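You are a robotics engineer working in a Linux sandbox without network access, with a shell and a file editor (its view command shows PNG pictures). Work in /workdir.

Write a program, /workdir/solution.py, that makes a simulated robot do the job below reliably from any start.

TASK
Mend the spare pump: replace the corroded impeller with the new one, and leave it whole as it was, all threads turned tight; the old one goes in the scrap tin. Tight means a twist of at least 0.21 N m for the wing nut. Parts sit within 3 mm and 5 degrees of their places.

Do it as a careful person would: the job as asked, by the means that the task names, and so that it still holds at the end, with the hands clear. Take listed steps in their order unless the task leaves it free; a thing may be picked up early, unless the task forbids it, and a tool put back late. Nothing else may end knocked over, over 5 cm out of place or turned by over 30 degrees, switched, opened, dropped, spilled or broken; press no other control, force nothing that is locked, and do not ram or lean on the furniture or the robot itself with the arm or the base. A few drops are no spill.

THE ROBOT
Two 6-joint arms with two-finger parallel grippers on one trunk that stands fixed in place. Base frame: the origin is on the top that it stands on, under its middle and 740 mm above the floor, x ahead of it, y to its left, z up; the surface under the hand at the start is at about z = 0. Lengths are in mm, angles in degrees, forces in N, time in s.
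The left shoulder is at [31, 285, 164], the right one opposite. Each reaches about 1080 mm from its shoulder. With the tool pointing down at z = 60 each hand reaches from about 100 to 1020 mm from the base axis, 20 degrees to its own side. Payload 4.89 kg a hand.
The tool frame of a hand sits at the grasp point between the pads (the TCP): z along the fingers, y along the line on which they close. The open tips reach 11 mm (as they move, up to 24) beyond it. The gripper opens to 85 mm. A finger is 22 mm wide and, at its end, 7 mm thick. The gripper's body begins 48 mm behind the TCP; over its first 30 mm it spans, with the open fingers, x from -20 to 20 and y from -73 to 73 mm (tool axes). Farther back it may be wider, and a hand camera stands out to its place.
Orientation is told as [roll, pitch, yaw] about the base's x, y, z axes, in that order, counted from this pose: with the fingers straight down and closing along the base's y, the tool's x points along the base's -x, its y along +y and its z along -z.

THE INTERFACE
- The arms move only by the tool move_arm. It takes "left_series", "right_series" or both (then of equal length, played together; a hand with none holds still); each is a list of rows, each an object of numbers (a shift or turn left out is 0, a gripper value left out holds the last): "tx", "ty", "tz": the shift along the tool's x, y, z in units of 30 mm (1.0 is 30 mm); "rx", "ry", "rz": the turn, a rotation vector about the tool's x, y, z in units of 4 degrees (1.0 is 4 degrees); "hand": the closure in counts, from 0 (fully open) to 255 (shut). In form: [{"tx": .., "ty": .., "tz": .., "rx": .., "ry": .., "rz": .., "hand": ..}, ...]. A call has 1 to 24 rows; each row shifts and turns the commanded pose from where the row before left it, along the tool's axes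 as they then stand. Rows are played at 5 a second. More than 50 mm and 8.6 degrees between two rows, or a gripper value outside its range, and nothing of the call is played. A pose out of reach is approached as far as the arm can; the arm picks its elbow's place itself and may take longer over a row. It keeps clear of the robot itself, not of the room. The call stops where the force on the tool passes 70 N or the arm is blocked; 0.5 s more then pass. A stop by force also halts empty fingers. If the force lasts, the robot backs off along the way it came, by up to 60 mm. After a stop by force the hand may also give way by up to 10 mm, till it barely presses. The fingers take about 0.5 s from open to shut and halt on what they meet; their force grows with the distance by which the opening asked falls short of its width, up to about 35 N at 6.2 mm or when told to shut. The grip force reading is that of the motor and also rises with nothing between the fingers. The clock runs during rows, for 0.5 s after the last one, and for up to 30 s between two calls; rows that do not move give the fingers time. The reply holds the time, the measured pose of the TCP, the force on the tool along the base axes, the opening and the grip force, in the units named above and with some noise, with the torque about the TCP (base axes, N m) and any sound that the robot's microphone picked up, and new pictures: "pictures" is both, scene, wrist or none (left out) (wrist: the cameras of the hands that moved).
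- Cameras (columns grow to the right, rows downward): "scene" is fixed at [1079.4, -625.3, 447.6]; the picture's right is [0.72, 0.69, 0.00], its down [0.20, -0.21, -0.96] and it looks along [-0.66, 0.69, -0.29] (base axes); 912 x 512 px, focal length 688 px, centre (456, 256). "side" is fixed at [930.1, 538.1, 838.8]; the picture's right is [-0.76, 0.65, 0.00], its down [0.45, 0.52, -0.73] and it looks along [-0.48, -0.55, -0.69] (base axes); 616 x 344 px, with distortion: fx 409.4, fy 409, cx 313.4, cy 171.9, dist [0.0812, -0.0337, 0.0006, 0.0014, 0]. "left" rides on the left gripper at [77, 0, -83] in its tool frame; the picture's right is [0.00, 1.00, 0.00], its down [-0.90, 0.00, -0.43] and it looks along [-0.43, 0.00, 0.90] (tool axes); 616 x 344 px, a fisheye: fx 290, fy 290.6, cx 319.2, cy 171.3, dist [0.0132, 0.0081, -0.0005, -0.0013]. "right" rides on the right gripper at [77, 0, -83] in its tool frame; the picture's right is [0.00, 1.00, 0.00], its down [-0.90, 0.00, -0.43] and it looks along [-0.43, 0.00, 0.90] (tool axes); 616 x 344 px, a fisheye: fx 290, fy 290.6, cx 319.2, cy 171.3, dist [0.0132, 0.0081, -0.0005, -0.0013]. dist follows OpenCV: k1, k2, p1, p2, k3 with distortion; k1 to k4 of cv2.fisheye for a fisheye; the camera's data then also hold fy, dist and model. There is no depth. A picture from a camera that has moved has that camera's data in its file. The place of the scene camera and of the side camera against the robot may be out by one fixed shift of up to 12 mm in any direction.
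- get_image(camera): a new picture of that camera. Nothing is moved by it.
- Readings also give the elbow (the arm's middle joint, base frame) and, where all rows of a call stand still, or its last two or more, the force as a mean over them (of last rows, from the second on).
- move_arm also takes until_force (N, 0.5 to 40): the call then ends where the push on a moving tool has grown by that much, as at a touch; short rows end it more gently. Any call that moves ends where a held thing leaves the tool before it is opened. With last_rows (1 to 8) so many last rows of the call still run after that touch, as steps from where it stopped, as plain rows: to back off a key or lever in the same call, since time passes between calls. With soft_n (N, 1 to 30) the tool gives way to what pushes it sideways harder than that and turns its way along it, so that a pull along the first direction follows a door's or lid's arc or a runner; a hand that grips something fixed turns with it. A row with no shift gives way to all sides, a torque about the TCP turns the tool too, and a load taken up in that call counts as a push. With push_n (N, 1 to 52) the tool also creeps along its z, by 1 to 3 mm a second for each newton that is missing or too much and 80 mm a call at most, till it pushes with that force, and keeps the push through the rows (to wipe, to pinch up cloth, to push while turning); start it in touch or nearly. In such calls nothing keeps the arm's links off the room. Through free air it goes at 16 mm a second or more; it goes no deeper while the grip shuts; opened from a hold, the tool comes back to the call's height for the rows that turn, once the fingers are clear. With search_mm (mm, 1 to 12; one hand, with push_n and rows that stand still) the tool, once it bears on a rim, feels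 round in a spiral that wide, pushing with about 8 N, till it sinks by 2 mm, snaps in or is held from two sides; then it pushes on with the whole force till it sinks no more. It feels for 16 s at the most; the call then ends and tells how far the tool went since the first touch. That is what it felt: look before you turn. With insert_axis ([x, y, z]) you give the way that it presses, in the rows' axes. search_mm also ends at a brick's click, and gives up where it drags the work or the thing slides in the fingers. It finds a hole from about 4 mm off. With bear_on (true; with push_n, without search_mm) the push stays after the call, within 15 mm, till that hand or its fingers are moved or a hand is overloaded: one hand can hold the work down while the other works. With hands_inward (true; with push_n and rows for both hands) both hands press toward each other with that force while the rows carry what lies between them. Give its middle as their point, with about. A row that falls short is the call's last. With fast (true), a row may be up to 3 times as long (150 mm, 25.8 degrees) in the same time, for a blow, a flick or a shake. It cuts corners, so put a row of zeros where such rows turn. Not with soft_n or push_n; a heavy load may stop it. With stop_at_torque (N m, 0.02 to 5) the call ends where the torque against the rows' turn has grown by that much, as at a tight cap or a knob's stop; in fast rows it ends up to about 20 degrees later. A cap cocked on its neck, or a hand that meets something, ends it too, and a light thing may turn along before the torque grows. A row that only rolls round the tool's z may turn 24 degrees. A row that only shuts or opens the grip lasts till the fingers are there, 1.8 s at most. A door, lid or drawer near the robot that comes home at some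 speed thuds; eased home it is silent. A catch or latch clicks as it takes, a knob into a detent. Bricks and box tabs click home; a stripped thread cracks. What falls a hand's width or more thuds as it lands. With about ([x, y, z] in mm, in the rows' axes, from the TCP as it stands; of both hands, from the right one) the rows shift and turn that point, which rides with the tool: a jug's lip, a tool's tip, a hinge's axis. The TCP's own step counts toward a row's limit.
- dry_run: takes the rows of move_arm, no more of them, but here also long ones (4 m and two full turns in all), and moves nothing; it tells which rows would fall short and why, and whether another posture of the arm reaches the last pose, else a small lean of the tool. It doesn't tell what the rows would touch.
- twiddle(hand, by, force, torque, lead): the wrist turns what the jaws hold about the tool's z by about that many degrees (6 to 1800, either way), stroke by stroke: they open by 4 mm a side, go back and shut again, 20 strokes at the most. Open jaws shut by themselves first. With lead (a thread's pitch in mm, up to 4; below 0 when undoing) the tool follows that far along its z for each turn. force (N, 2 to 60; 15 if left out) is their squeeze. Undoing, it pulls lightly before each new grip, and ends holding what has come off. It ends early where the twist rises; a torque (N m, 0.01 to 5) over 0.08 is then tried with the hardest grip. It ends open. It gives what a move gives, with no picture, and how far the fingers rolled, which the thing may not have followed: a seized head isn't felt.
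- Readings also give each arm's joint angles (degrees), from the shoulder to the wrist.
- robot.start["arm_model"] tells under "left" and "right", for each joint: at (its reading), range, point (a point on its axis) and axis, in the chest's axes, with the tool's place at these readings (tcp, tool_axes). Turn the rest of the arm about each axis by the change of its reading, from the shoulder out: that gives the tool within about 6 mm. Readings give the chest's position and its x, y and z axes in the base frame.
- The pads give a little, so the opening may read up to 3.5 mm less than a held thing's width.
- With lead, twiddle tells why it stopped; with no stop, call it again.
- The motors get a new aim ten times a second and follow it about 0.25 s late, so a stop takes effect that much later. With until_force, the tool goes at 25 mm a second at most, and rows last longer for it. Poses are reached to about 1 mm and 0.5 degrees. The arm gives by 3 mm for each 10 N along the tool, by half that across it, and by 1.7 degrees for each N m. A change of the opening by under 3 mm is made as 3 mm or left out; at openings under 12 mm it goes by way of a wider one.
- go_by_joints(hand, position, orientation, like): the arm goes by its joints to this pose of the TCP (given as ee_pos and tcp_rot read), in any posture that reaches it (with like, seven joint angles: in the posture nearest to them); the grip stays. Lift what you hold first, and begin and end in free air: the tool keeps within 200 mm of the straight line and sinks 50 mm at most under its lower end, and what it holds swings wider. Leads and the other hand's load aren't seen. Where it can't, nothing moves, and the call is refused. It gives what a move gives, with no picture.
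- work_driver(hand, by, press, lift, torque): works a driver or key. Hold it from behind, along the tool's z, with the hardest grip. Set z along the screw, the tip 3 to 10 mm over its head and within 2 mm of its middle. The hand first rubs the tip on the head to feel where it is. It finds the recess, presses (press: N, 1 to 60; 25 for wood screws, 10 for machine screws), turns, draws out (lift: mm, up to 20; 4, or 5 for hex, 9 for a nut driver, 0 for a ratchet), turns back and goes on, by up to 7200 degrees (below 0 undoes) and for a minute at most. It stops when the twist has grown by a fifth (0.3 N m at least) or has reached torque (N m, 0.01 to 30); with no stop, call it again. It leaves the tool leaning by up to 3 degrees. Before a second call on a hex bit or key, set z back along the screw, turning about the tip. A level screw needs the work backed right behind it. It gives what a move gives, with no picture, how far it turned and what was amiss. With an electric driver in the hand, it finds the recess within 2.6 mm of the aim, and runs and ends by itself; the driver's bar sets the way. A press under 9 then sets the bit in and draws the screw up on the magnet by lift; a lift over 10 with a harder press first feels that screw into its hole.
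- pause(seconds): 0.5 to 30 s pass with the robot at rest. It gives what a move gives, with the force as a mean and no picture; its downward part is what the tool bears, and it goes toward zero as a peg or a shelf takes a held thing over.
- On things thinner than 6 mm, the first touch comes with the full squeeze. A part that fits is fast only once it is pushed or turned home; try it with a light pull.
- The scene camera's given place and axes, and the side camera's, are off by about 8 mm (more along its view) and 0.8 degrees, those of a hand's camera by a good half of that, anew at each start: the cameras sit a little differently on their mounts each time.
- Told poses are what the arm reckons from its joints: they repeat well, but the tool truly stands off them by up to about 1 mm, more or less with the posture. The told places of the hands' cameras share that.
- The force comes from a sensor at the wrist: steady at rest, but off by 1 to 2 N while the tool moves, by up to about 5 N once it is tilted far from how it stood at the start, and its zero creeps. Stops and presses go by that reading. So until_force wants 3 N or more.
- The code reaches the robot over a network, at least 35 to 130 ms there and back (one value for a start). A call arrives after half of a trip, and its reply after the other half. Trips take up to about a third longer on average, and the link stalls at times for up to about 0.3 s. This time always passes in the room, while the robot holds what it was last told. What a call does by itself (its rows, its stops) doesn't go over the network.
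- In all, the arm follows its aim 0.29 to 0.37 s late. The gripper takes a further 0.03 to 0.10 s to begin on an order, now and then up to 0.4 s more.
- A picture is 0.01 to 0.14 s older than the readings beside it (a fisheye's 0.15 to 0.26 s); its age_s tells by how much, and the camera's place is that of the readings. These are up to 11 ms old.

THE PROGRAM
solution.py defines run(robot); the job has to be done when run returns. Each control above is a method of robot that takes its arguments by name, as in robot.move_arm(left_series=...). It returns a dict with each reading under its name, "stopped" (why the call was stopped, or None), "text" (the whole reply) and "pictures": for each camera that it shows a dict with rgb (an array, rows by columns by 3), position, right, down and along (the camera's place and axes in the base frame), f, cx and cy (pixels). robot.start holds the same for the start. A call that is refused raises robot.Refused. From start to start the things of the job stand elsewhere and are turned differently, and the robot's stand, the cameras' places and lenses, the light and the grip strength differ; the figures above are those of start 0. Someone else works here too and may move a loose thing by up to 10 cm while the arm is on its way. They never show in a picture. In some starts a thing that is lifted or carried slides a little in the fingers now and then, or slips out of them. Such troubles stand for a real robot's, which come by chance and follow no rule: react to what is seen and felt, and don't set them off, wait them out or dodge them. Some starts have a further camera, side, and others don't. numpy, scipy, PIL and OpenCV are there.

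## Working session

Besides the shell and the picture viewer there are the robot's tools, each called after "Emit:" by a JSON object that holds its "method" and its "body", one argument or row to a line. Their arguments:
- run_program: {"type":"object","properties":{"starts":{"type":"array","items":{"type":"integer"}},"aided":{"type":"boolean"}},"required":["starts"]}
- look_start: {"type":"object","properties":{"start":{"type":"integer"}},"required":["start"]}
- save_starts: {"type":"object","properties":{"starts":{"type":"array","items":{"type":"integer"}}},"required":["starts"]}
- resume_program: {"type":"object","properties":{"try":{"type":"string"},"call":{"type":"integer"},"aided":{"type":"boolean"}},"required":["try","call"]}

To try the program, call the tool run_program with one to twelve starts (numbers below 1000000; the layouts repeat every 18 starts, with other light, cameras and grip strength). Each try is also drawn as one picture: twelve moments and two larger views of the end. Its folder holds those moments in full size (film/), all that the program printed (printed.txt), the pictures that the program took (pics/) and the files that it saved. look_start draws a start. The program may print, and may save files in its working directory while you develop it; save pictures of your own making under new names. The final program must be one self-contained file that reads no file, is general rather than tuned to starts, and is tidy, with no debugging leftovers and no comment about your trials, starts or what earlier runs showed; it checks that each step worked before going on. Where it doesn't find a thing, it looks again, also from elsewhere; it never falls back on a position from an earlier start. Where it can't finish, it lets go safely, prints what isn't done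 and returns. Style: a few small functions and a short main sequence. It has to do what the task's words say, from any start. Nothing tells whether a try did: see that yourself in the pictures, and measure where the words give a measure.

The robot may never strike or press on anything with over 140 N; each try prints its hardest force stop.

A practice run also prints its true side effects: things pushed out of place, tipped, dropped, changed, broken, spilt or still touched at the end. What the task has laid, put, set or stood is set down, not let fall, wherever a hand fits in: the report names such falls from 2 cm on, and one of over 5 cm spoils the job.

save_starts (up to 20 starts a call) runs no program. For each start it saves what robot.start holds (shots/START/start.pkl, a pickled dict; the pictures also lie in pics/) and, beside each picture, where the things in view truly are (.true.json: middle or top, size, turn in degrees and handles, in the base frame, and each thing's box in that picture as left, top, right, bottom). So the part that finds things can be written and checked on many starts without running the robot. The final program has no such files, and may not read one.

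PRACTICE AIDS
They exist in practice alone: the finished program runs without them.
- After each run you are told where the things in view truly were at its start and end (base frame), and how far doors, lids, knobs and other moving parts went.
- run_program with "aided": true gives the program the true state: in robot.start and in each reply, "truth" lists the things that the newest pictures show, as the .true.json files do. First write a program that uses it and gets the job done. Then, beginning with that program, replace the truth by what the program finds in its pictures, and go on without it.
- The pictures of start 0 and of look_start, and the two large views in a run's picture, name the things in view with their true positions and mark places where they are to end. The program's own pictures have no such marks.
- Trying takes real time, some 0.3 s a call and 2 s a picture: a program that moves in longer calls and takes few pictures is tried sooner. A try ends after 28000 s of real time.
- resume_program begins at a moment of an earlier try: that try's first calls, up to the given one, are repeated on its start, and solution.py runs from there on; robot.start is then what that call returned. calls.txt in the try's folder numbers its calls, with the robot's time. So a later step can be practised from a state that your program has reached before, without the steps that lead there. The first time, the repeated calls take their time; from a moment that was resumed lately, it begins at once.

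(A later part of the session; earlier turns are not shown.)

View /workdir/w/s.png

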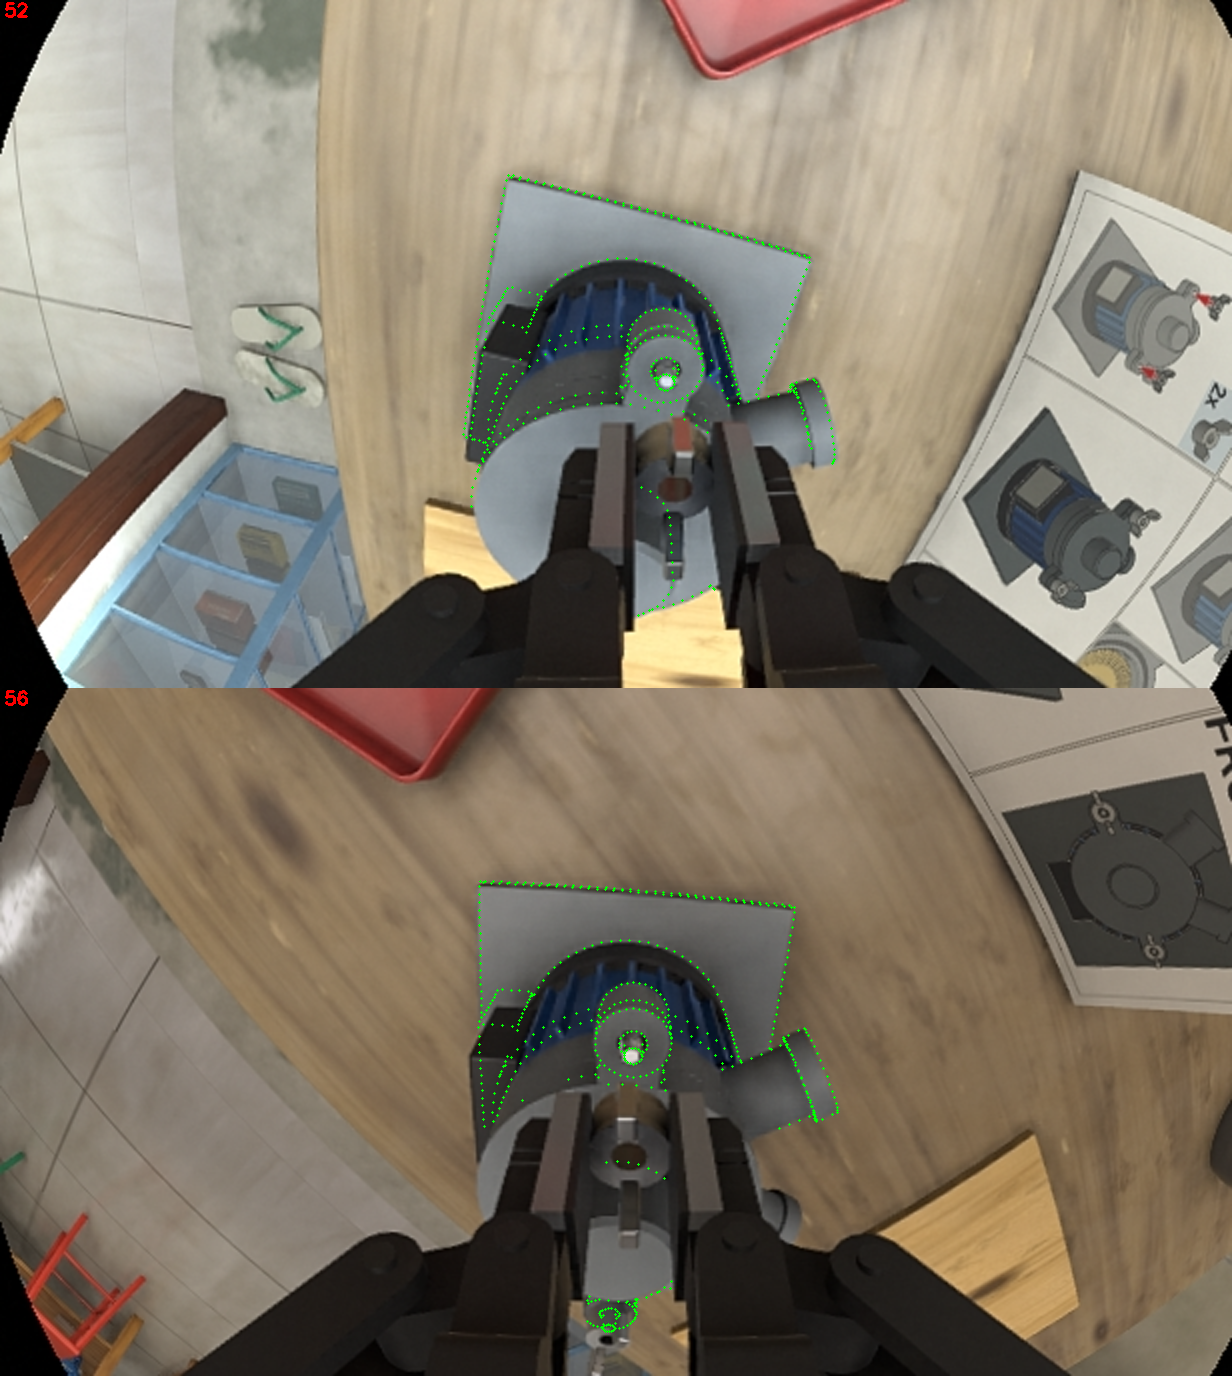

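```bash
cd /workdir; ls; ls w; wc -l w/main.py; sed -n 1,330p w/main.py
```

```text
pics
runs
shots
solution.py
start0
w
aided.py
c.py
card.png
d.py
dev.py
e.py
ed.py
foot.py
layouts.pkl
lg.sh
lib0.py
main.py
mounts.pkl
out.txt
ov.py
ov0.png
ov1.png
s.png
sh.py
shapes.py
sheet.py
sm.sh
st.py
t1.py
t2.py
t3.py
v1.py
vis0.py
988 w/main.py
"""Replaces the impeller of the spare pump.

Things are found by laying edge models of them over the pictures of the hand cameras.
Lengths are in mm and angles in degrees. A pose is a 4 x 4 matrix in the base frame. A thing's
frame lies in the middle of its foot; a hand's lies at the TCP, z up the wrist, camera towards -x.
"""
from dataclasses import dataclass

import cv2
import numpy as np
from numpy.linalg import inv, norm
from scipy.ndimage import maximum_filter, uniform_filter
from scipy.optimize import least_squares
from scipy.spatial import ConvexHull
from scipy.spatial.transform import Rotation

BOARD_TOP = 9.0
PUMP_TOP = 154.0
STUD = 60.0  # from the pump's axis
PITCH = 1.25
TIGHT = 0.45  # N m, twice what is asked
OFFSET = 133.3  # of a hand from its arm's plane
WRIST = 168.0  # roll either way from the arm's heading
FAIR = 0.7  # the least quality of a fit that is believed
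FLAT = (5, 5, 0, 0, 0, 10)  # how a thing may differ from a guess: x, y, z, roll, pitch, yaw
FREE = (5, 5, 5, 10, 10, 10)


class Mishap(Exception):
    """A part is not where it should be; it has to be found and taken again."""


class GiveUp(Exception):
    """The job can't be finished."""


# Geometry

def frame(x=0.0, y=0.0, z=0.0, roll=0.0, pitch=0.0, yaw=0.0):
    pose = np.eye(4)
    pose[:3, :3] = Rotation.from_euler("xyz", [roll, pitch, yaw], degrees=True).as_matrix()
    pose[:3, 3] = x, y, z
    return pose


def apply(pose, points):
    return np.asarray(points) @ pose[:3, :3].T + pose[:3, 3]


def wrap(angle):
    return (angle + 180) % 360 - 180


def yaw_of(pose):
    return np.degrees(np.arctan2(pose[1, 0] - pose[0, 1], pose[0, 0] + pose[1, 1]))


def tilt_of(pose):
    return np.degrees(np.arccos(np.clip(pose[2, 2], -1, 1)))


def lattice(*spans):
    return np.stack(np.meshgrid(*spans, indexing="ij"), -1)


def rod(radius, low, high, x=0.0):
    angles = np.radians(np.arange(0, 360, 10 if radius > 8 else 20))
    return [(x + radius * np.cos(a), radius * np.sin(a), z) for a in angles for z in (low, high)]


def at_studs(radius, low, high):
    return [rod(radius, low, high, x) for x in (STUD, -STUD)]


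def box(x, y, low, high):
    return lattice((-x, x), (-y, y), (low, high)).reshape(-1, 3)


def blocked(planes, points, eye):
    """Whether the sight lines from the points to the eye pass through a convex solid."""
    start = points @ planes[:, :3].T + planes[:, 3] + 0.15
    end = planes[:, :3] @ eye + planes[:, 3] + 0.15
    cross = start / (start - end + 1e-12)
    enter = np.where(start > end, cross, 0).max(1)
    leave = np.where(start < end, cross, 1).min(1)
    return np.maximum(enter, 0) < np.minimum(leave, 1)


class Shape:
    """Convex solids of one colour, with points spread along their edges; a share of these shows in a picture."""

    def __init__(self, colour, size, share, *solids):
        self.colour, self.size, self.share, self.planes, rows = colour, size, share, [], []
        for corners in map(np.array, solids):
            hull = ConvexHull(corners)
            self.planes.append(np.unique(hull.equations.round(5), axis=0))
            for (face, k), other in np.ndenumerate(hull.neighbors):
                sides = hull.equations[[face, other], :3]
                if other > face and sides[0] @ sides[1] < 0.999:
                    a, b = corners[np.delete(hull.simplices[face], k)]
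                    count = max(1, round(norm(b - a) / (1 + size / 35)))
                    rows += [[a + (b - a) * (i + 0.5) / count, (b - a) / norm(b - a), *sides] for i in range(count)]
        self.points, self.tangents, *self.sides = np.array(rows).transpose(1, 0, 2)
        self.sharp = (self.sides[0] * self.sides[1]).sum(1) < 0.6
        self.middle = np.array([0, 0, self.points[:, 2].max() / 2])

    def at(self, pose):
        """The planes of the solids in the base frame."""
        return [planes @ inv(pose) for planes in self.planes]


# What the things look like. A colour is the middle and the spread of log(red / green) and log(blue / green).

GREY, RED, PINE = (-0.08, 0.08, 0.09, 0.11), (0.72, 0.03, 0.35, 0.2), (0.1, -0.35, 0.15, 0.13)
BRASS, GREEN, ORANGE = (0.2, -1.2, 0.35, 0.65), (-0.48, -0.11, 0.2, 0.15), (0.48, -0.55, 0.22, 0.35)
STEEL = None  # mirrors its surroundings

LID = [rod(47.2, 0, 6), rod(19, 6, 30.5) + rod(17.5, 31, 32), box(58, 9, 0.3, 5.7),
       *at_studs(10.5, 0, 6), *at_studs(3.9, -0.1, 6.1)]
PORTS = [apply(frame(z=97, pitch=90, yaw=yaw), rod(*size))
         for yaw in (60, 120) for size in ((13.5, 40, 70), (16, 70, 78))]
BODY = [box(75, 75, 0, 4), rod(51.5, 4, 83), rod(47.2, 83, 122), apply(frame(y=-53), box(30, 8, 25, 62)), *PORTS,
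        box(58, 9.7, 109.3, 121.7), *at_studs(10.5, 109, 122), *at_studs(2.4, 122, 135)]
WINGS = [[(side * x, y, z) for y in (-1.7, 1.7)
          for x, z in ((6.3, 4), (9, 4), (16.8, 13), (16.2, 22), (12.6, 22), (6.3, 13))] for side in (1, -1)]
WHEEL = [rod(33.2, 0, 3), rod(12, 3, 20), rod(4.4, -0.1, 20.1)]
FITTED_LID = [apply(frame(z=122), solid) for solid in LID]

PUMP_OPEN = Shape(GREY, 100, 0.65, *BODY, *[rod(radius, 121, 122.1) for radius in (42.1, 39.4, 35.4)])
PUMP_COVERED = Shape(GREY, 100, 0.58, *BODY, *FITTED_LID)
PUMP_WHOLE = Shape(GREY, 100, 0.58, *BODY, *FITTED_LID, *at_studs(8.5, 128, 141), *at_studs(3.2, 128, 141.1))
COVER = Shape(GREY, 80, 0.66, *LID)
NUT = Shape(STEEL, 20, 0.5, rod(8.5, 0, 13), rod(3.2, -0.1, 13.1), *WINGS)
RETAINER = Shape(ORANGE, 17, 0.64, rod(8.4, 0, 13.8) + rod(7.8, 0, 14.4), rod(4, -0.1, 10))
NEW_IMPELLER, OLD_IMPELLER = Shape(BRASS, 60, 0.6, *WHEEL), Shape(GREEN, 60, 0.6, *WHEEL)
TIN = Shape(RED, 150, 0.52, [*box(73.5, 69.5, 0, 32), *box(69.5, 73.5, 0, 32)])
BOARD = Shape(PINE, 280, 0.65, box(140, 150, 0, BOARD_TOP))


@dataclass(eq=False)
class Thing:
    name: str
    shape: Shape
    pose: np.ndarray = None


@dataclass(eq=False)
class Part(Thing):
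    home: np.ndarray = None  # its place in the pump's frame
    height: float = 0.0  # of the TCP over its foot in a proper grip
    width: float = 0.0  # between the jaws
    opening: float = 0.0
    spins: tuple = tuple(range(0, 360, 15))  # the hand's yaws against it that make a proper grip
    threaded: bool = False
    held: np.ndarray = None  # its pose in the hand's frame


# Seeing

def fingertip(opening):
    """How far the fingers reach beyond the TCP."""
    return np.interp(opening, (45, 60, 85), (23.5, 21, 10.5))


class View:
    """One picture of a hand camera."""

    def __init__(self, picture, hand, opening, mount):
        self.picture, self.mount, self.weights = picture, mount, {}
        self.told = np.eye(4)
        self.told[:3] = np.transpose([picture[key] for key in ("right", "down", "along", "position")])
        self.rgb = cv2.GaussianBlur(picture["rgb"].astype(np.float32), (0, 0), 0.7)
        logs = np.log(self.rgb + 4)
        self.tint = logs[..., [0, 2]] - logs[..., [1]]
        self.tint -= np.median(self.tint[-40:, 110:180], axis=(0, 1))  # a black finger gives the colour cast
        root = 24 * np.sqrt(self.rgb + 10)
        vivid = 2 * root - root.mean(2, keepdims=True)
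        self.gx, self.gy = (cv2.Sobel(vivid, -1, *order, scale=1 / 8) for order in ((1, 0), (0, 1)))
        xx, yy, xy = (self.gx ** 2).sum(2), (self.gy ** 2).sum(2), (self.gx * self.gy).sum(2)
        energy = xx + yy + 4 * np.median(xx + yy) + 4
        self.grain = cv2.GaussianBlur(np.dstack([xx - yy, 2 * xy]) / energy[..., None], (0, 0), 1.0)
        profile = ((-1, 0), (8, 0), (19, 18), (49, 75), (-1, 75))
        self.screens = [ConvexHull(apply(hand, [(x, side * (opening / 2 + y), z - fingertip(opening) - 0.5)
                                                for x in (-12, 12) for y, z in profile])).equations for side in (1, -1)]

    @property
    def camera(self):
        return self.told @ frame(*self.mount)

    def project(self, points):
        q, lens = apply(inv(self.camera), points), self.picture
        radius = np.hypot(q[..., 0], q[..., 1]) + 1e-9
        angle = np.arctan2(radius, q[..., 2])
        scale = angle * (1 + angle ** 2 * np.polyval(lens["dist"][::-1], angle ** 2)) / radius
        return q[..., :2] * scale[..., None] * (lens["f"], lens["fy"]) + (lens["cx"], lens["cy"])

    def paint(self, colour):
        """How well each pixel fits the colour; steel shows by differing from what lies round it."""
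        if colour is STEEL:
            odd = norm(self.rgb - cv2.medianBlur(self.rgb.astype(np.uint8), 31), axis=2) ** 2
            return odd / (odd + 900)
        return 1 / (1 + (((self.tint - colour[:2]) / colour[2:]) ** 2).sum(2).astype(np.float32) ** 2)

    def favour(self, colour):
        """Full weight for edges beside the colour, half for others."""
        if colour not in self.weights:
            self.weights[colour] = 0.5 + 0.5 * cv2.dilate(cv2.blur(self.paint(colour), (3, 3)), np.ones((7, 7)))
        return self.weights[colour]

    def edges(self, shape, pose):
        """The shape's edge points that should show, their pixels, and their normals in the picture."""
        eye = apply(inv(pose), self.camera[:3, 3])
        a, b = (((eye - shape.points) * side).sum(1) > 0 for side in shape.sides)
        shown = np.flatnonzero((a != b) | (a & shape.sharp))
        for planes in shape.planes + [screen @ pose for screen in self.screens]:
            shown = shown[~blocked(planes, shape.points[shown], eye)]
        points = shape.points[shown]
        pixels = self.project(apply(pose, points))
        along = self.project(apply(pose, points + 0.1 * shape.tangents[shown])) - pixels
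        normals = along[:, ::-1] * (1, -1) / (norm(along, axis=1, keepdims=True) + 1e-9)
        inside = ((pixels > 3) & (pixels < np.array(self.rgb.shape[1::-1]) - 4)).all(1)
        return points[inside], pixels[inside], normals[inside]

    def snap(self, pixels, normals, reach):
        """For each point the picture's nearest edge of like direction, and how clear that is."""
        steps = np.linspace(-reach, reach, 41)
        lines = pixels[:, None] + normals[:, None] * steps[:, None]
        gx, gy = sample(self.gx, lines), sample(self.gy, lines)
        nx, ny = normals.T[:, :, None, None]
        across, along = norm(gx * nx + gy * ny, axis=2), norm(gx * ny - gy * nx, axis=2)
        peaks = across == maximum_filter(across, (1, 3), mode="constant", cval=1e9)
        clear = np.maximum(across - 1.5 * along, 0) * peaks
        clear /= clear + 4
        best = np.arange(len(pixels)), (clear * np.exp(-(steps / reach) ** 2)).argmax(1)
        return lines[best], clear[best]


def sample(image, pixels):
    return cv2.remap(image, pixels.astype(np.float32), None, cv2.INTER_LINEAR)


def showing(views, shape, pose):
    return [(view, *edges) for view in views for edges in [view.edges(shape, pose)] if len(edges[0])]


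def quality(views, shape, pose):
    """How well the pictures bear out the shape's edges; about 1 for the true pose."""
    hits = [np.zeros(20)]
    for view, _, pixels, normals in showing(views, shape, pose):
        found, clear = view.snap(pixels, normals, 2.0)
        near = np.exp(-((found - pixels) ** 2).sum(1) / 2)
        hits.append(np.minimum(2 * clear, 1) * near * sample(view.favour(shape.colour), pixels[None])[0])
    return np.concatenate(hits).mean() / shape.share


def refine(views, shape, pose, slack, yaw=0.0, mount=None):
    """Moves the pose (and the camera's mount, if given) till the shape's edges lie on the pictures'."""
    pivot = frame(*apply(pose, shape.middle), yaw=yaw)
    spread = np.r_[slack, np.repeat((4, 0.5), 3) * (mount is not None)]
    change, free = np.r_[np.zeros(6), np.zeros(6) if mount is None else mount], spread > 0

    def moved(values):
        change[free] = values
        if mount is not None:
            mount[:] = change[6:]
        return pivot @ frame(*change[:6]) @ inv(pivot) @ pose

    def misses(values, pairs):
        now = moved(values)
        return np.concatenate([((view.project(apply(now, points)) - found) * normals).sum(1) * clear
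                               for view, points, normals, found, clear in pairs] + [values / spread[free]])

    values = change[free]
    for reach in (4, 3, 2, 1.5) if mount is None else (8, 6, 4, 3, 2, 2, 1.5):
        pairs = [(view, points, normals, *view.snap(pixels, normals, reach))
                 for view, points, pixels, normals in showing(views, shape, moved(values))]
        values = least_squares(misses, values, args=(pairs,), loss="cauchy", f_scale=reach / 5, max_nfev=12).x
    return moved(values)


def sweep(views, shape, poses, reach, yaw=0.0):
    """Shifts each pose to where it fits best within reach (x, y, z) and gives them, the best first."""
    step = min(norm(view.camera[:3, 3] - apply(poses[0], shape.middle)) for view in views) / 110
    spans = [step * np.arange(-round(r / step), round(r / step) + 1) for r in reach]
    shifts = apply(frame(yaw=yaw), lattice(*spans).reshape(-1, 3))
    tried = []
    for pose in poses:
        total, count = np.zeros(len(shifts)), 20
        for view, points, _, normals in showing(views, shape, pose):
            some = slice(None, None, 1 + len(points) // 100)
            nx, ny = normals[some].T
            pixels = view.project(apply(pose, points[some]) + shifts[:, None])
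            alike = (sample(view.grain, pixels) * np.transpose([nx * nx - ny * ny, 2 * nx * ny])).sum(2)
            total += (alike * sample(view.favour(shape.colour), pixels)).mean(1) * len(points)
            count += len(points)
        tried.append((total.max() / count, frame(*shifts[total.argmax()]) @ pose))
    return [pose for _, pose in sorted(tried, key=lambda pair: -pair[0])]


def match(views, shape, poses, reach, slack=FLAT, yaw=0.0):
    """The quality and the pose of the best fit near any of the poses."""
    fits = [refine(views, shape, pose, slack, yaw) for pose in sweep(views, shape, poses, reach, yaw)[:3]]
    return max(((quality(views, shape, pose), pose) for pose in fits), key=lambda pair: pair[0])


def patches(views, shape, middle, reach, heights):
    """Points where the views agree on a patch of the shape's colour and size, the clearest first."""
    span = np.arange(-reach, reach, shape.size / 6)
    grid = lattice(middle[0] + span, middle[1] + span, heights)
    total, seen = 0, 0.3
    for view in views:
        pixels = view.project(grid).reshape(len(span), -1, 2)
        exposed = cv2.inRange(view.rgb.max(2), 45, 252).astype(np.float32) / 255
        total, seen = total + sample(view.paint(shape.colour) * exposed, pixels), seen + sample(exposed, pixels)
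    share = (total / seen).reshape(grid.shape[:3])
    contrast = uniform_filter(share, (5, 5, 1)) - uniform_filter(share, (11, 11, 1))
    peaks = contrast == maximum_filter(contrast, 5)
    return grid[peaks][np.argsort(-contrast[peaks])]


def spun(pose, angles):
    return [pose @ frame(yaw=angle) for angle in angles]


def sight(views, thing, reach=12, turn=12):
    """Whether the thing shows about where it is believed to be; if so its pose is updated."""
    score, pose = match(views, thing.shape, spun(thing.pose, range(-turn, turn + 1, 6)), (reach, reach, 0))
    if score > FAIR:
        thing.pose = pose
    return score > FAIR
```

```bash
cd /workdir; sed -n 330,680p w/main.py
```

```text
    return score > FAIR


def spot_upright(views, thing, middle, reach, foot=0.0):
    """Looks for a thing that stands on a known level."""
    shape = thing.shape
    top = foot + min(2 * shape.middle[2], 128)
    for x, y, _ in patches(views, shape, middle, reach, [top])[:3]:
        poses = spun(frame(x, y, foot), range(0, 360, 6))
        score, pose = match(views, shape, poses, (15 + shape.size / 6,) * 2 + (0,))
        if score > FAIR:
            thing.pose = pose
            return True
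    return False


def spot_fallen(views, part, middle, reach, bench):
    """Looks for a part that may lie anyhow, low on the bench or anywhere on the pump."""
    shape, fits = part.shape, []
    points = patches(views, shape, middle, reach, np.arange(8, PUMP_TOP + 10, 8))
    points = points[(points[:, 2] < 50) | (norm(points[:, :2] - bench.pump.pose[:2, 3], axis=1) < 85)]
    for nut in bench.nuts:
        points = points[(norm(points - apply(nut.pose, NUT.middle), axis=1) > 15) | (nut is part)]
    for point in points[:8 if shape is NUT else 3]:
        poses = [frame(*point, roll=tilt, yaw=yaw) @ frame(*-shape.middle)
                 for tilt in (0, 25, 50, 70, 90, 115, 145, 180) for yaw in range(0, 360, 20)]
        poses = sweep(views, shape, poses, (4 + shape.size / 8,) * 3)[:3]
        poses = [turned for pose in poses for turned in spun(pose, range(0, 180, 12))]
        fits.append(match(views, shape, poses, (3, 3, 3), FREE))
    score, pose = max(fits, key=lambda pair: pair[0], default=(0, None))
    if score > FAIR:
        part.pose = max(spun(pose, (0, 180)), key=lambda same: same[:3, 0] @ part.pose[:3, 0])
    return score > FAIR


# Moving

def pose_of(aim):
    """An aim is x, y, z, a lean (a level rotation vector) and a yaw that is not wrapped."""
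    pose = frame(*aim[:3])
    pose[:3, :3] = Rotation.from_rotvec([*aim[3:5], 0], degrees=True).as_matrix()
    return pose @ frame(yaw=aim[5])


def aim_of(pose, near):
    yaw = near + wrap(yaw_of(pose) - near)
    lean = Rotation.from_matrix((pose @ frame(yaw=-yaw))[:3, :3]).as_rotvec(degrees=True)
    return np.array([*pose[:3, 3], *lean[:2], yaw])


def shifted(aim, dz=0.0, turn=0.0):
    return aim + (0, 0, dz, 0, 0, turn)


def rows_between(start, goal, step):
    gap, flip = goal - start, np.array([-1, 1, -1])
    turn = 8 if gap[:5].any() else 22.6
    count = int(np.ceil(max(norm(gap[:3]) / step, norm(gap[3:]) / turn, 1)))
    for i in range(count):
        move = inv(pose_of(start + gap * i / count)) @ pose_of(start + gap * (i + 1) / count)
        shift, spin = move[:3, 3], Rotation.from_matrix(move[:3, :3]).as_rotvec(degrees=True)
        yield dict(zip(("tx", "ty", "tz", "rx", "ry", "rz"), np.r_[shift * flip / 30, spin * flip / 4].round(8).tolist()))


class Arm:
    def __init__(self, robot, name):
        self.robot, self.name, self.reply = robot, name, robot.start
        self.side = 1 if name == "left" else -1
        self.base = np.array(robot.start["arm_model"][name]["point"][0][:2])
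        self.mount = np.zeros(6)
        self.part = None
        self.aim = self.measured()
        self.start_heading = self.heading(self.aim)

    def read(self, key):
        return self.reply[f"{self.name}_{key}"]

    @property
    def pose(self):
        return frame(*self.read("ee_pos"), *self.read("tcp_rot"))

    @property
    def width(self):
        return self.read("gripper_width")

    @property
    def push(self):
        return self.read("contact_force")[2]

    def measured(self):
        joints = self.read("joint angles")
        return aim_of(self.pose, self.side * (joints[6] - joints[0]))

    def heading(self, point):
        """The hand's yaw at a point when the wrist is in the middle of its roll."""
        x, y = point[:2] - self.base
        return np.degrees(np.arctan2(y, x) + self.side * np.arcsin(min(OFFSET / np.hypot(x, y), 1)))

    def aim_at(self, pose, roll=0.0):
        """The aim for a pose, with the wrist's roll as near to the given one as can be."""
        return aim_of(pose, self.heading(pose[:3, 3]) + roll)

    def roll_for(self, pose):
        return wrap(yaw_of(pose) - self.heading(pose[:3, 3]))

    def go(self, *goals, step=40.0, **guards):
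        """Goes through aims, and openings of the jaws. Tells whether it was stopped on the way."""
        rows, start, end = [], self.aim, self.aim
        for goal in goals:
            if np.isscalar(goal):
                rows.append({"hand": 255 * (1 - goal / 85)})
            else:
                rows, end = rows + list(rows_between(end, goal, step)), goal
        for first in range(0, len(rows), 24):
            self.reply = self.robot.move_arm(**{f"{self.name}_series": rows[first:first + 24]}, **guards)
            if self.reply["stopped"]:
                break
        stopped = self.reply["stopped"]
        if stopped and guards and len(goals) == 1:
            gap = end - start
            end = start + gap * np.clip((self.measured() - start) @ gap / (gap @ gap + 1e-9), 0, 1)
        self.aim = self.measured() if stopped and not guards else end
        if self.part and (self.width < 2 or "left the tool" in str(stopped)):
            part, self.part = self.part, None
            part.pose = self.pose @ part.held
            raise Mishap(f"the {part.name} slipped out")
        return bool(stopped)

    def settle(self):
        """Comes to rest in free air and brings the aim in line with where the hand is."""
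        self.reply = self.robot.pause(seconds=0.5)
        error = self.measured() - self.aim
        self.aim = self.aim + error * (1 if norm(error) > 1.5 else 0.4)

    def look(self):
        self.settle()
        picture = self.robot.get_image(camera=self.name)["pictures"][self.name]
        return View(picture, self.pose, self.width, self.mount)

    def past_load(self, view):
        view.screens += self.part.shape.at(self.pose @ self.part.held) if self.part else []
        return view

    def let_go(self, opening=None):
        """Opens the jaws and draws back along the fingers."""
        part, self.part = self.part, None
        if part:
            part.pose = self.pose @ part.held
        self.go(opening or min(self.width + 20, 85))
        self.go(aim_of(pose_of(self.aim) @ frame(z=32), self.aim[5]))

    def park(self):
        """Draws the hand in and up without swinging the shoulder outwards."""
        x, y, _ = apply(frame(*self.base, yaw=self.start_heading), (280, -OFFSET * self.side, 0))
        self.go(np.r_[self.aim[:2], max(self.aim[2], 380), self.aim[3:]], np.array([x, y, 580, 0, 0, self.start_heading]))


class Bench:
    """What is known of the things of the job."""

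    def __init__(self):
        self.pump, self.board, self.tin = Thing("pump", PUMP_WHOLE), Thing("board", BOARD), Thing("scrap tin", TIN)
        self.nuts = [Part("wing nut", NUT, None, frame(x, 0, 128), 26.5, 16.5, 46, (0, 180), True)
                     for x in (STUD, -STUD)]
        self.cover = Part("cover", COVER, None, frame(z=122), 36, 38, 60, (90, 270))
        self.retainer = Part("shaft retainer", RETAINER, None, frame(z=132), 28, 17, 35)
        self.old = Part("corroded impeller", OLD_IMPELLER, None, frame(z=112), 31.5, 23.5, 42)
        self.new = Part("new impeller", NEW_IMPELLER, None, frame(z=112), 31.5, 23.5, 42)
        self.parts = [*self.nuts, self.cover, self.retainer, self.old, self.new]

    def others(self, part):
        """The other parts that lie loose."""
        return [other for other in self.parts if other is not part and other.pose is not None
                and not self.is_home(other)]

    def is_home(self, part):
        off = inv(self.pump.pose @ part.home) @ part.pose
        return norm(off[:3, 3]) < 3.5 and tilt_of(off) < 4


def travel(bench, arm, goal, opening=None):
    """Goes up, across and down to an aim, high enough for the hand and its load to clear what is on the way."""
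    line = np.linspace(arm.aim[:2], goal[:2], 30)
    by_pump = norm(line - bench.pump.pose[:2, 3], axis=1).min() < 175
    level = (PUMP_TOP if by_pump else 45) + 16 + (arm.part.height if arm.part else 24)
    level = max(level, min(arm.aim[2], goal[2]), min(max(arm.aim[2], goal[2]), 380) if not arm.part else 0)
    for _ in range(2):
        path = [np.r_[aim[:2], max(aim[2], level), aim[3:]] for aim in (arm.aim, goal)] + [goal]
        if norm(goal[:2] - arm.aim[:2]) < 12 and norm(goal[3:] - arm.aim[3:]) < 30:
            path = [goal]
        stopped = arm.go(*path[:-1], *([opening] if opening else []), goal)
        if not stopped and norm(arm.measured()[:3] - goal[:3]) < 8:
            return
        arm.settle()
    raise GiveUp(f"the {arm.name} arm can't get to {goal[:3].round()}")


def look_from(bench, arm, point, z, roll=0.0, ahead=0.0, aside=0.0):
    """A view from a hand over a point, with the wrist rolled and the hand set off in its own frame."""
    pose = frame(*point[:2], z, yaw=arm.heading(point) + roll) @ frame(ahead, aside)
    travel(bench, arm, arm.aim_at(pose, roll), None if arm.part else 85)
    return arm.past_load(arm.look())


# Finding

def find_pump(bench, arms):
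    """Surveys the bench from the parked hands and gives each hand's views."""
    views = {arm: [] for arm in arms}
    for arm in arms:
        arm.park()
    for roll in (0, -70, 70):
        for arm in arms:
            arm.go(np.r_[arm.aim[:5], arm.start_heading + roll])
            views[arm].append(arm.look())
        if any(spot_upright([views[arm][-1]], bench.pump, (450, 0), 400) for arm in arms):
            return views
    raise GiveUp("the pump is not to be seen")


def calibrate(bench, arm):
    """Finds how the hand's camera sits on its mount, from views of the pump from four sides."""
    pump, views, shifts = bench.pump, [], []
    if not spot_upright([look_from(bench, arm, pump.pose[:3, 3], 330)], pump, pump.pose[:3, 3], 200):
        hunt(bench, arm, pump)
    for roll, z, ahead, aside in ((135, 280, 0, -70), (45, 200, 20, 45), (-45, 200, 20, -45), (-135, 260, 0, 70)):
        views.append(look_from(bench, arm, pump.pose[:3, 3], z, roll, ahead, aside))
        shifts.append(match(views[-1:], pump.shape, [pump.pose], (24, 24, 15), (5, 5, 5, 0, 0, 3))[1][:3, 3])
    system = np.vstack([np.c_[np.eye(3)[:, :2], -view.told[:3, :3]] for view in views])
    x, y, *arm.mount[:3] = np.linalg.lstsq(system, np.concatenate(shifts), rcond=None)[0]
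    pump.pose = refine(views, pump.shape, frame(x, y, yaw=yaw_of(pump.pose)), FLAT, mount=arm.mount)
    if quality(views, pump.shape, pump.pose) < FAIR:
        raise GiveUp(f"the {arm.name} camera's views of the pump don't agree")
    return views


def find_board(bench, arm, views):
    """Looks for the board's outline wherever it would bear the new impeller."""
    place = bench.new.pose[:3, 3]
    for roll in (0, 90, -90):
        views = views + [look_from(bench, arm, place, 420, roll)]
        poses = sweep(views[-1:], BOARD, spun(frame(*place[:2]), range(0, 180, 4)), (170, 170, 0))
        score, bench.board.pose = match(views, BOARD, poses[:6], (10, 10, 0))
        if score > FAIR:
            return
    raise GiveUp("the board is not to be seen")


def find_standing(bench, arm, views, thing, foot=0.0):
    """Finds a thing near the pump in the views at hand, else in new ones from higher up."""
    middle = bench.pump.pose[:3, 3]
    for roll in (0, 110, -110, None):
        if spot_upright(views, thing, middle, 520, foot):
            return
        if roll is not None:
            views = views[-2:] + [look_from(bench, arm, middle, 420, roll)]
    raise GiveUp(f"the {thing.name} is not to be seen")


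def hunt(bench, arm, thing):
    """Looks for a thing that has been moved or has fallen: round its last place, then farther off."""
    last, pump = thing.pose[:3, 3], bench.pump.pose[:3, 3]
    for middle, z, reach in ((last, 205, 130), (last, 310, 260), (pump, 220, 150), (bench.board.pose[:3, 3], 260, 220)):
        views = [look_from(bench, arm, middle, z, roll, -40) for roll in (135, 45, -45, -135)]
        if not isinstance(thing, Part):
            if spot_upright(views, thing, middle, reach + 150):
                return
            continue
        sight(views, bench.pump)
        for view in views:
            view.screens += bench.pump.shape.at(bench.pump.pose @ frame(z=-12))[1:3]
        if spot_fallen(views, thing, middle, reach, bench):
            return
    raise GiveUp(f"the {thing.name} is lost")


def locate(bench, arm, thing, above=55):
    """Looks at a thing from above, and hunts for it if it is no longer there."""
    top = apply(thing.pose, thing.shape.points)[:, 2].max()
    by_pump = norm(thing.pose[:2, 3] - bench.pump.pose[:2, 3]) < 150
    view = look_from(bench, arm, thing.pose[:3, 3], max(top, PUMP_TOP * by_pump) + above, ahead=15)
    if not sight([view], thing, 25, 90 if thing.shape is NUT else 12):
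        hunt(bench, arm, thing)


def check(bench, arm, part, foot):
    """Looks at a part that has just been let go, expected upright with its foot at a point."""
    part.pose = frame(*foot, yaw=yaw_of(part.pose))
    if not sight([arm.look()], part, 6, 30):
        hunt(bench, arm, part)


# Taking and laying

def hand_points(opening):
    """Points over the fingers, the gripper's body, the camera and the wrist, with a little to spare."""
    tip, side = fingertip(opening), np.array([[1, 1, 1], [1, -1, 1]])[:, None]
    finger = [(x, opening / 2 + y, z - tip) for x in (-11, 0, 11) for z in range(0, 72, 6)
              for y in (-1, 9 if z < 15 else 12 + z / 2)]
    return np.vstack([(side * finger).reshape(-1, 3),
                      lattice((-24, 24), range(-76, 77, 19), (46, 78)).reshape(-1, 3),
                      lattice((-105, -80, -55), (-30, 0, 30), (60, 105)).reshape(-1, 3),
                      *[rod(52, z, z + 25)[::3] for z in range(80, 280, 50)]])


def is_clear(bench, part, grip, opening):
    """Whether the open hand gets to a grip without meeting the pump, another part or what the part lies on."""
    points = np.vstack([apply(grip @ frame(z=back), hand_points(opening)) for back in (0, 16, 32)])
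    solids = PUMP_OPEN.at(bench.pump.pose)
    solids += [planes for other in bench.others(part) for planes in other.shape.at(other.pose)]
    inside = any(((points @ planes[:, :3].T + planes[:, 3]).max(1) < -2.6).any() for planes in solids)
    return not inside and points[:, 2].min() > apply(part.pose, part.shape.points)[:, 2].min() + 0.5


def righting(held):
    """The hand's pitch that stands a held part most nearly upright; the camera must stay off the board."""
    x, y, z = held[:3, 2]
    return np.clip(np.degrees(np.arctan2(-x, z) if z > -0.7 else np.pi), -20, 62) if abs(y) < 0.7 else 0.0


def is_proper(part):
    return tilt_of(part.held) < 5 and norm(part.held[:2, 3]) < 5


def grips(bench, arm, part):
    """The clear ways to take the part as it lies, the best first: (hand's pose in its frame, opening)."""
    ways = []
    if tilt_of(part.pose) < 50:
        ways += [(0, frame(z=part.height, yaw=spin), part.opening) for spin in part.spins]
    middle = apply(part.pose, part.shape.middle)
    for yaw, pitch, depth in lattice(range(0, 360, 15), (0, 15, 30, 45, 60), (17, 21)).reshape(-1, 3):
        held = inv(frame(*middle, pitch=pitch, yaw=yaw)) @ part.pose
        extent = np.ptp(apply(held, part.shape.points)[:, 1])
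        opening = min(extent + 14, 85)
        if extent < 76:
            cost = 200 + tilt_of(frame(pitch=righting(held)) @ held) + 60 * abs(np.sin(2 * np.arcsin(held[1, 2])))
            grip = inv(held) @ frame(-3 * np.sign(pitch), 0, depth + fingertip(opening) - 23.5)
            ways.append((cost + pitch / 2 + depth, grip, opening))
    for _, grip, opening in sorted(ways, key=lambda way: way[0] + abs(arm.roll_for(part.pose @ way[1])) / 20):
        if abs(arm.roll_for(part.pose @ grip)) < WRIST and is_clear(bench, part, part.pose @ grip, opening):
            yield grip, opening


def approach(bench, arm, part, grip, opening, roll=0.0):
    """Brings the open fingers round the part, with a last look at it on the way."""
    travel(bench, arm, arm.aim_at(part.pose @ grip @ frame(z=32), roll), opening)
    if not sight([arm.look()], part, 6, 0):
        raise Mishap(f"the {part.name} is not where it was")
    if len(part.spins) > 2 and tilt_of(grip) < 1:
        grip = frame(z=part.height, yaw=yaw_of(inv(part.pose) @ pose_of(arm.aim)))
    goal = aim_of(part.pose @ grip, arm.aim[5])
```

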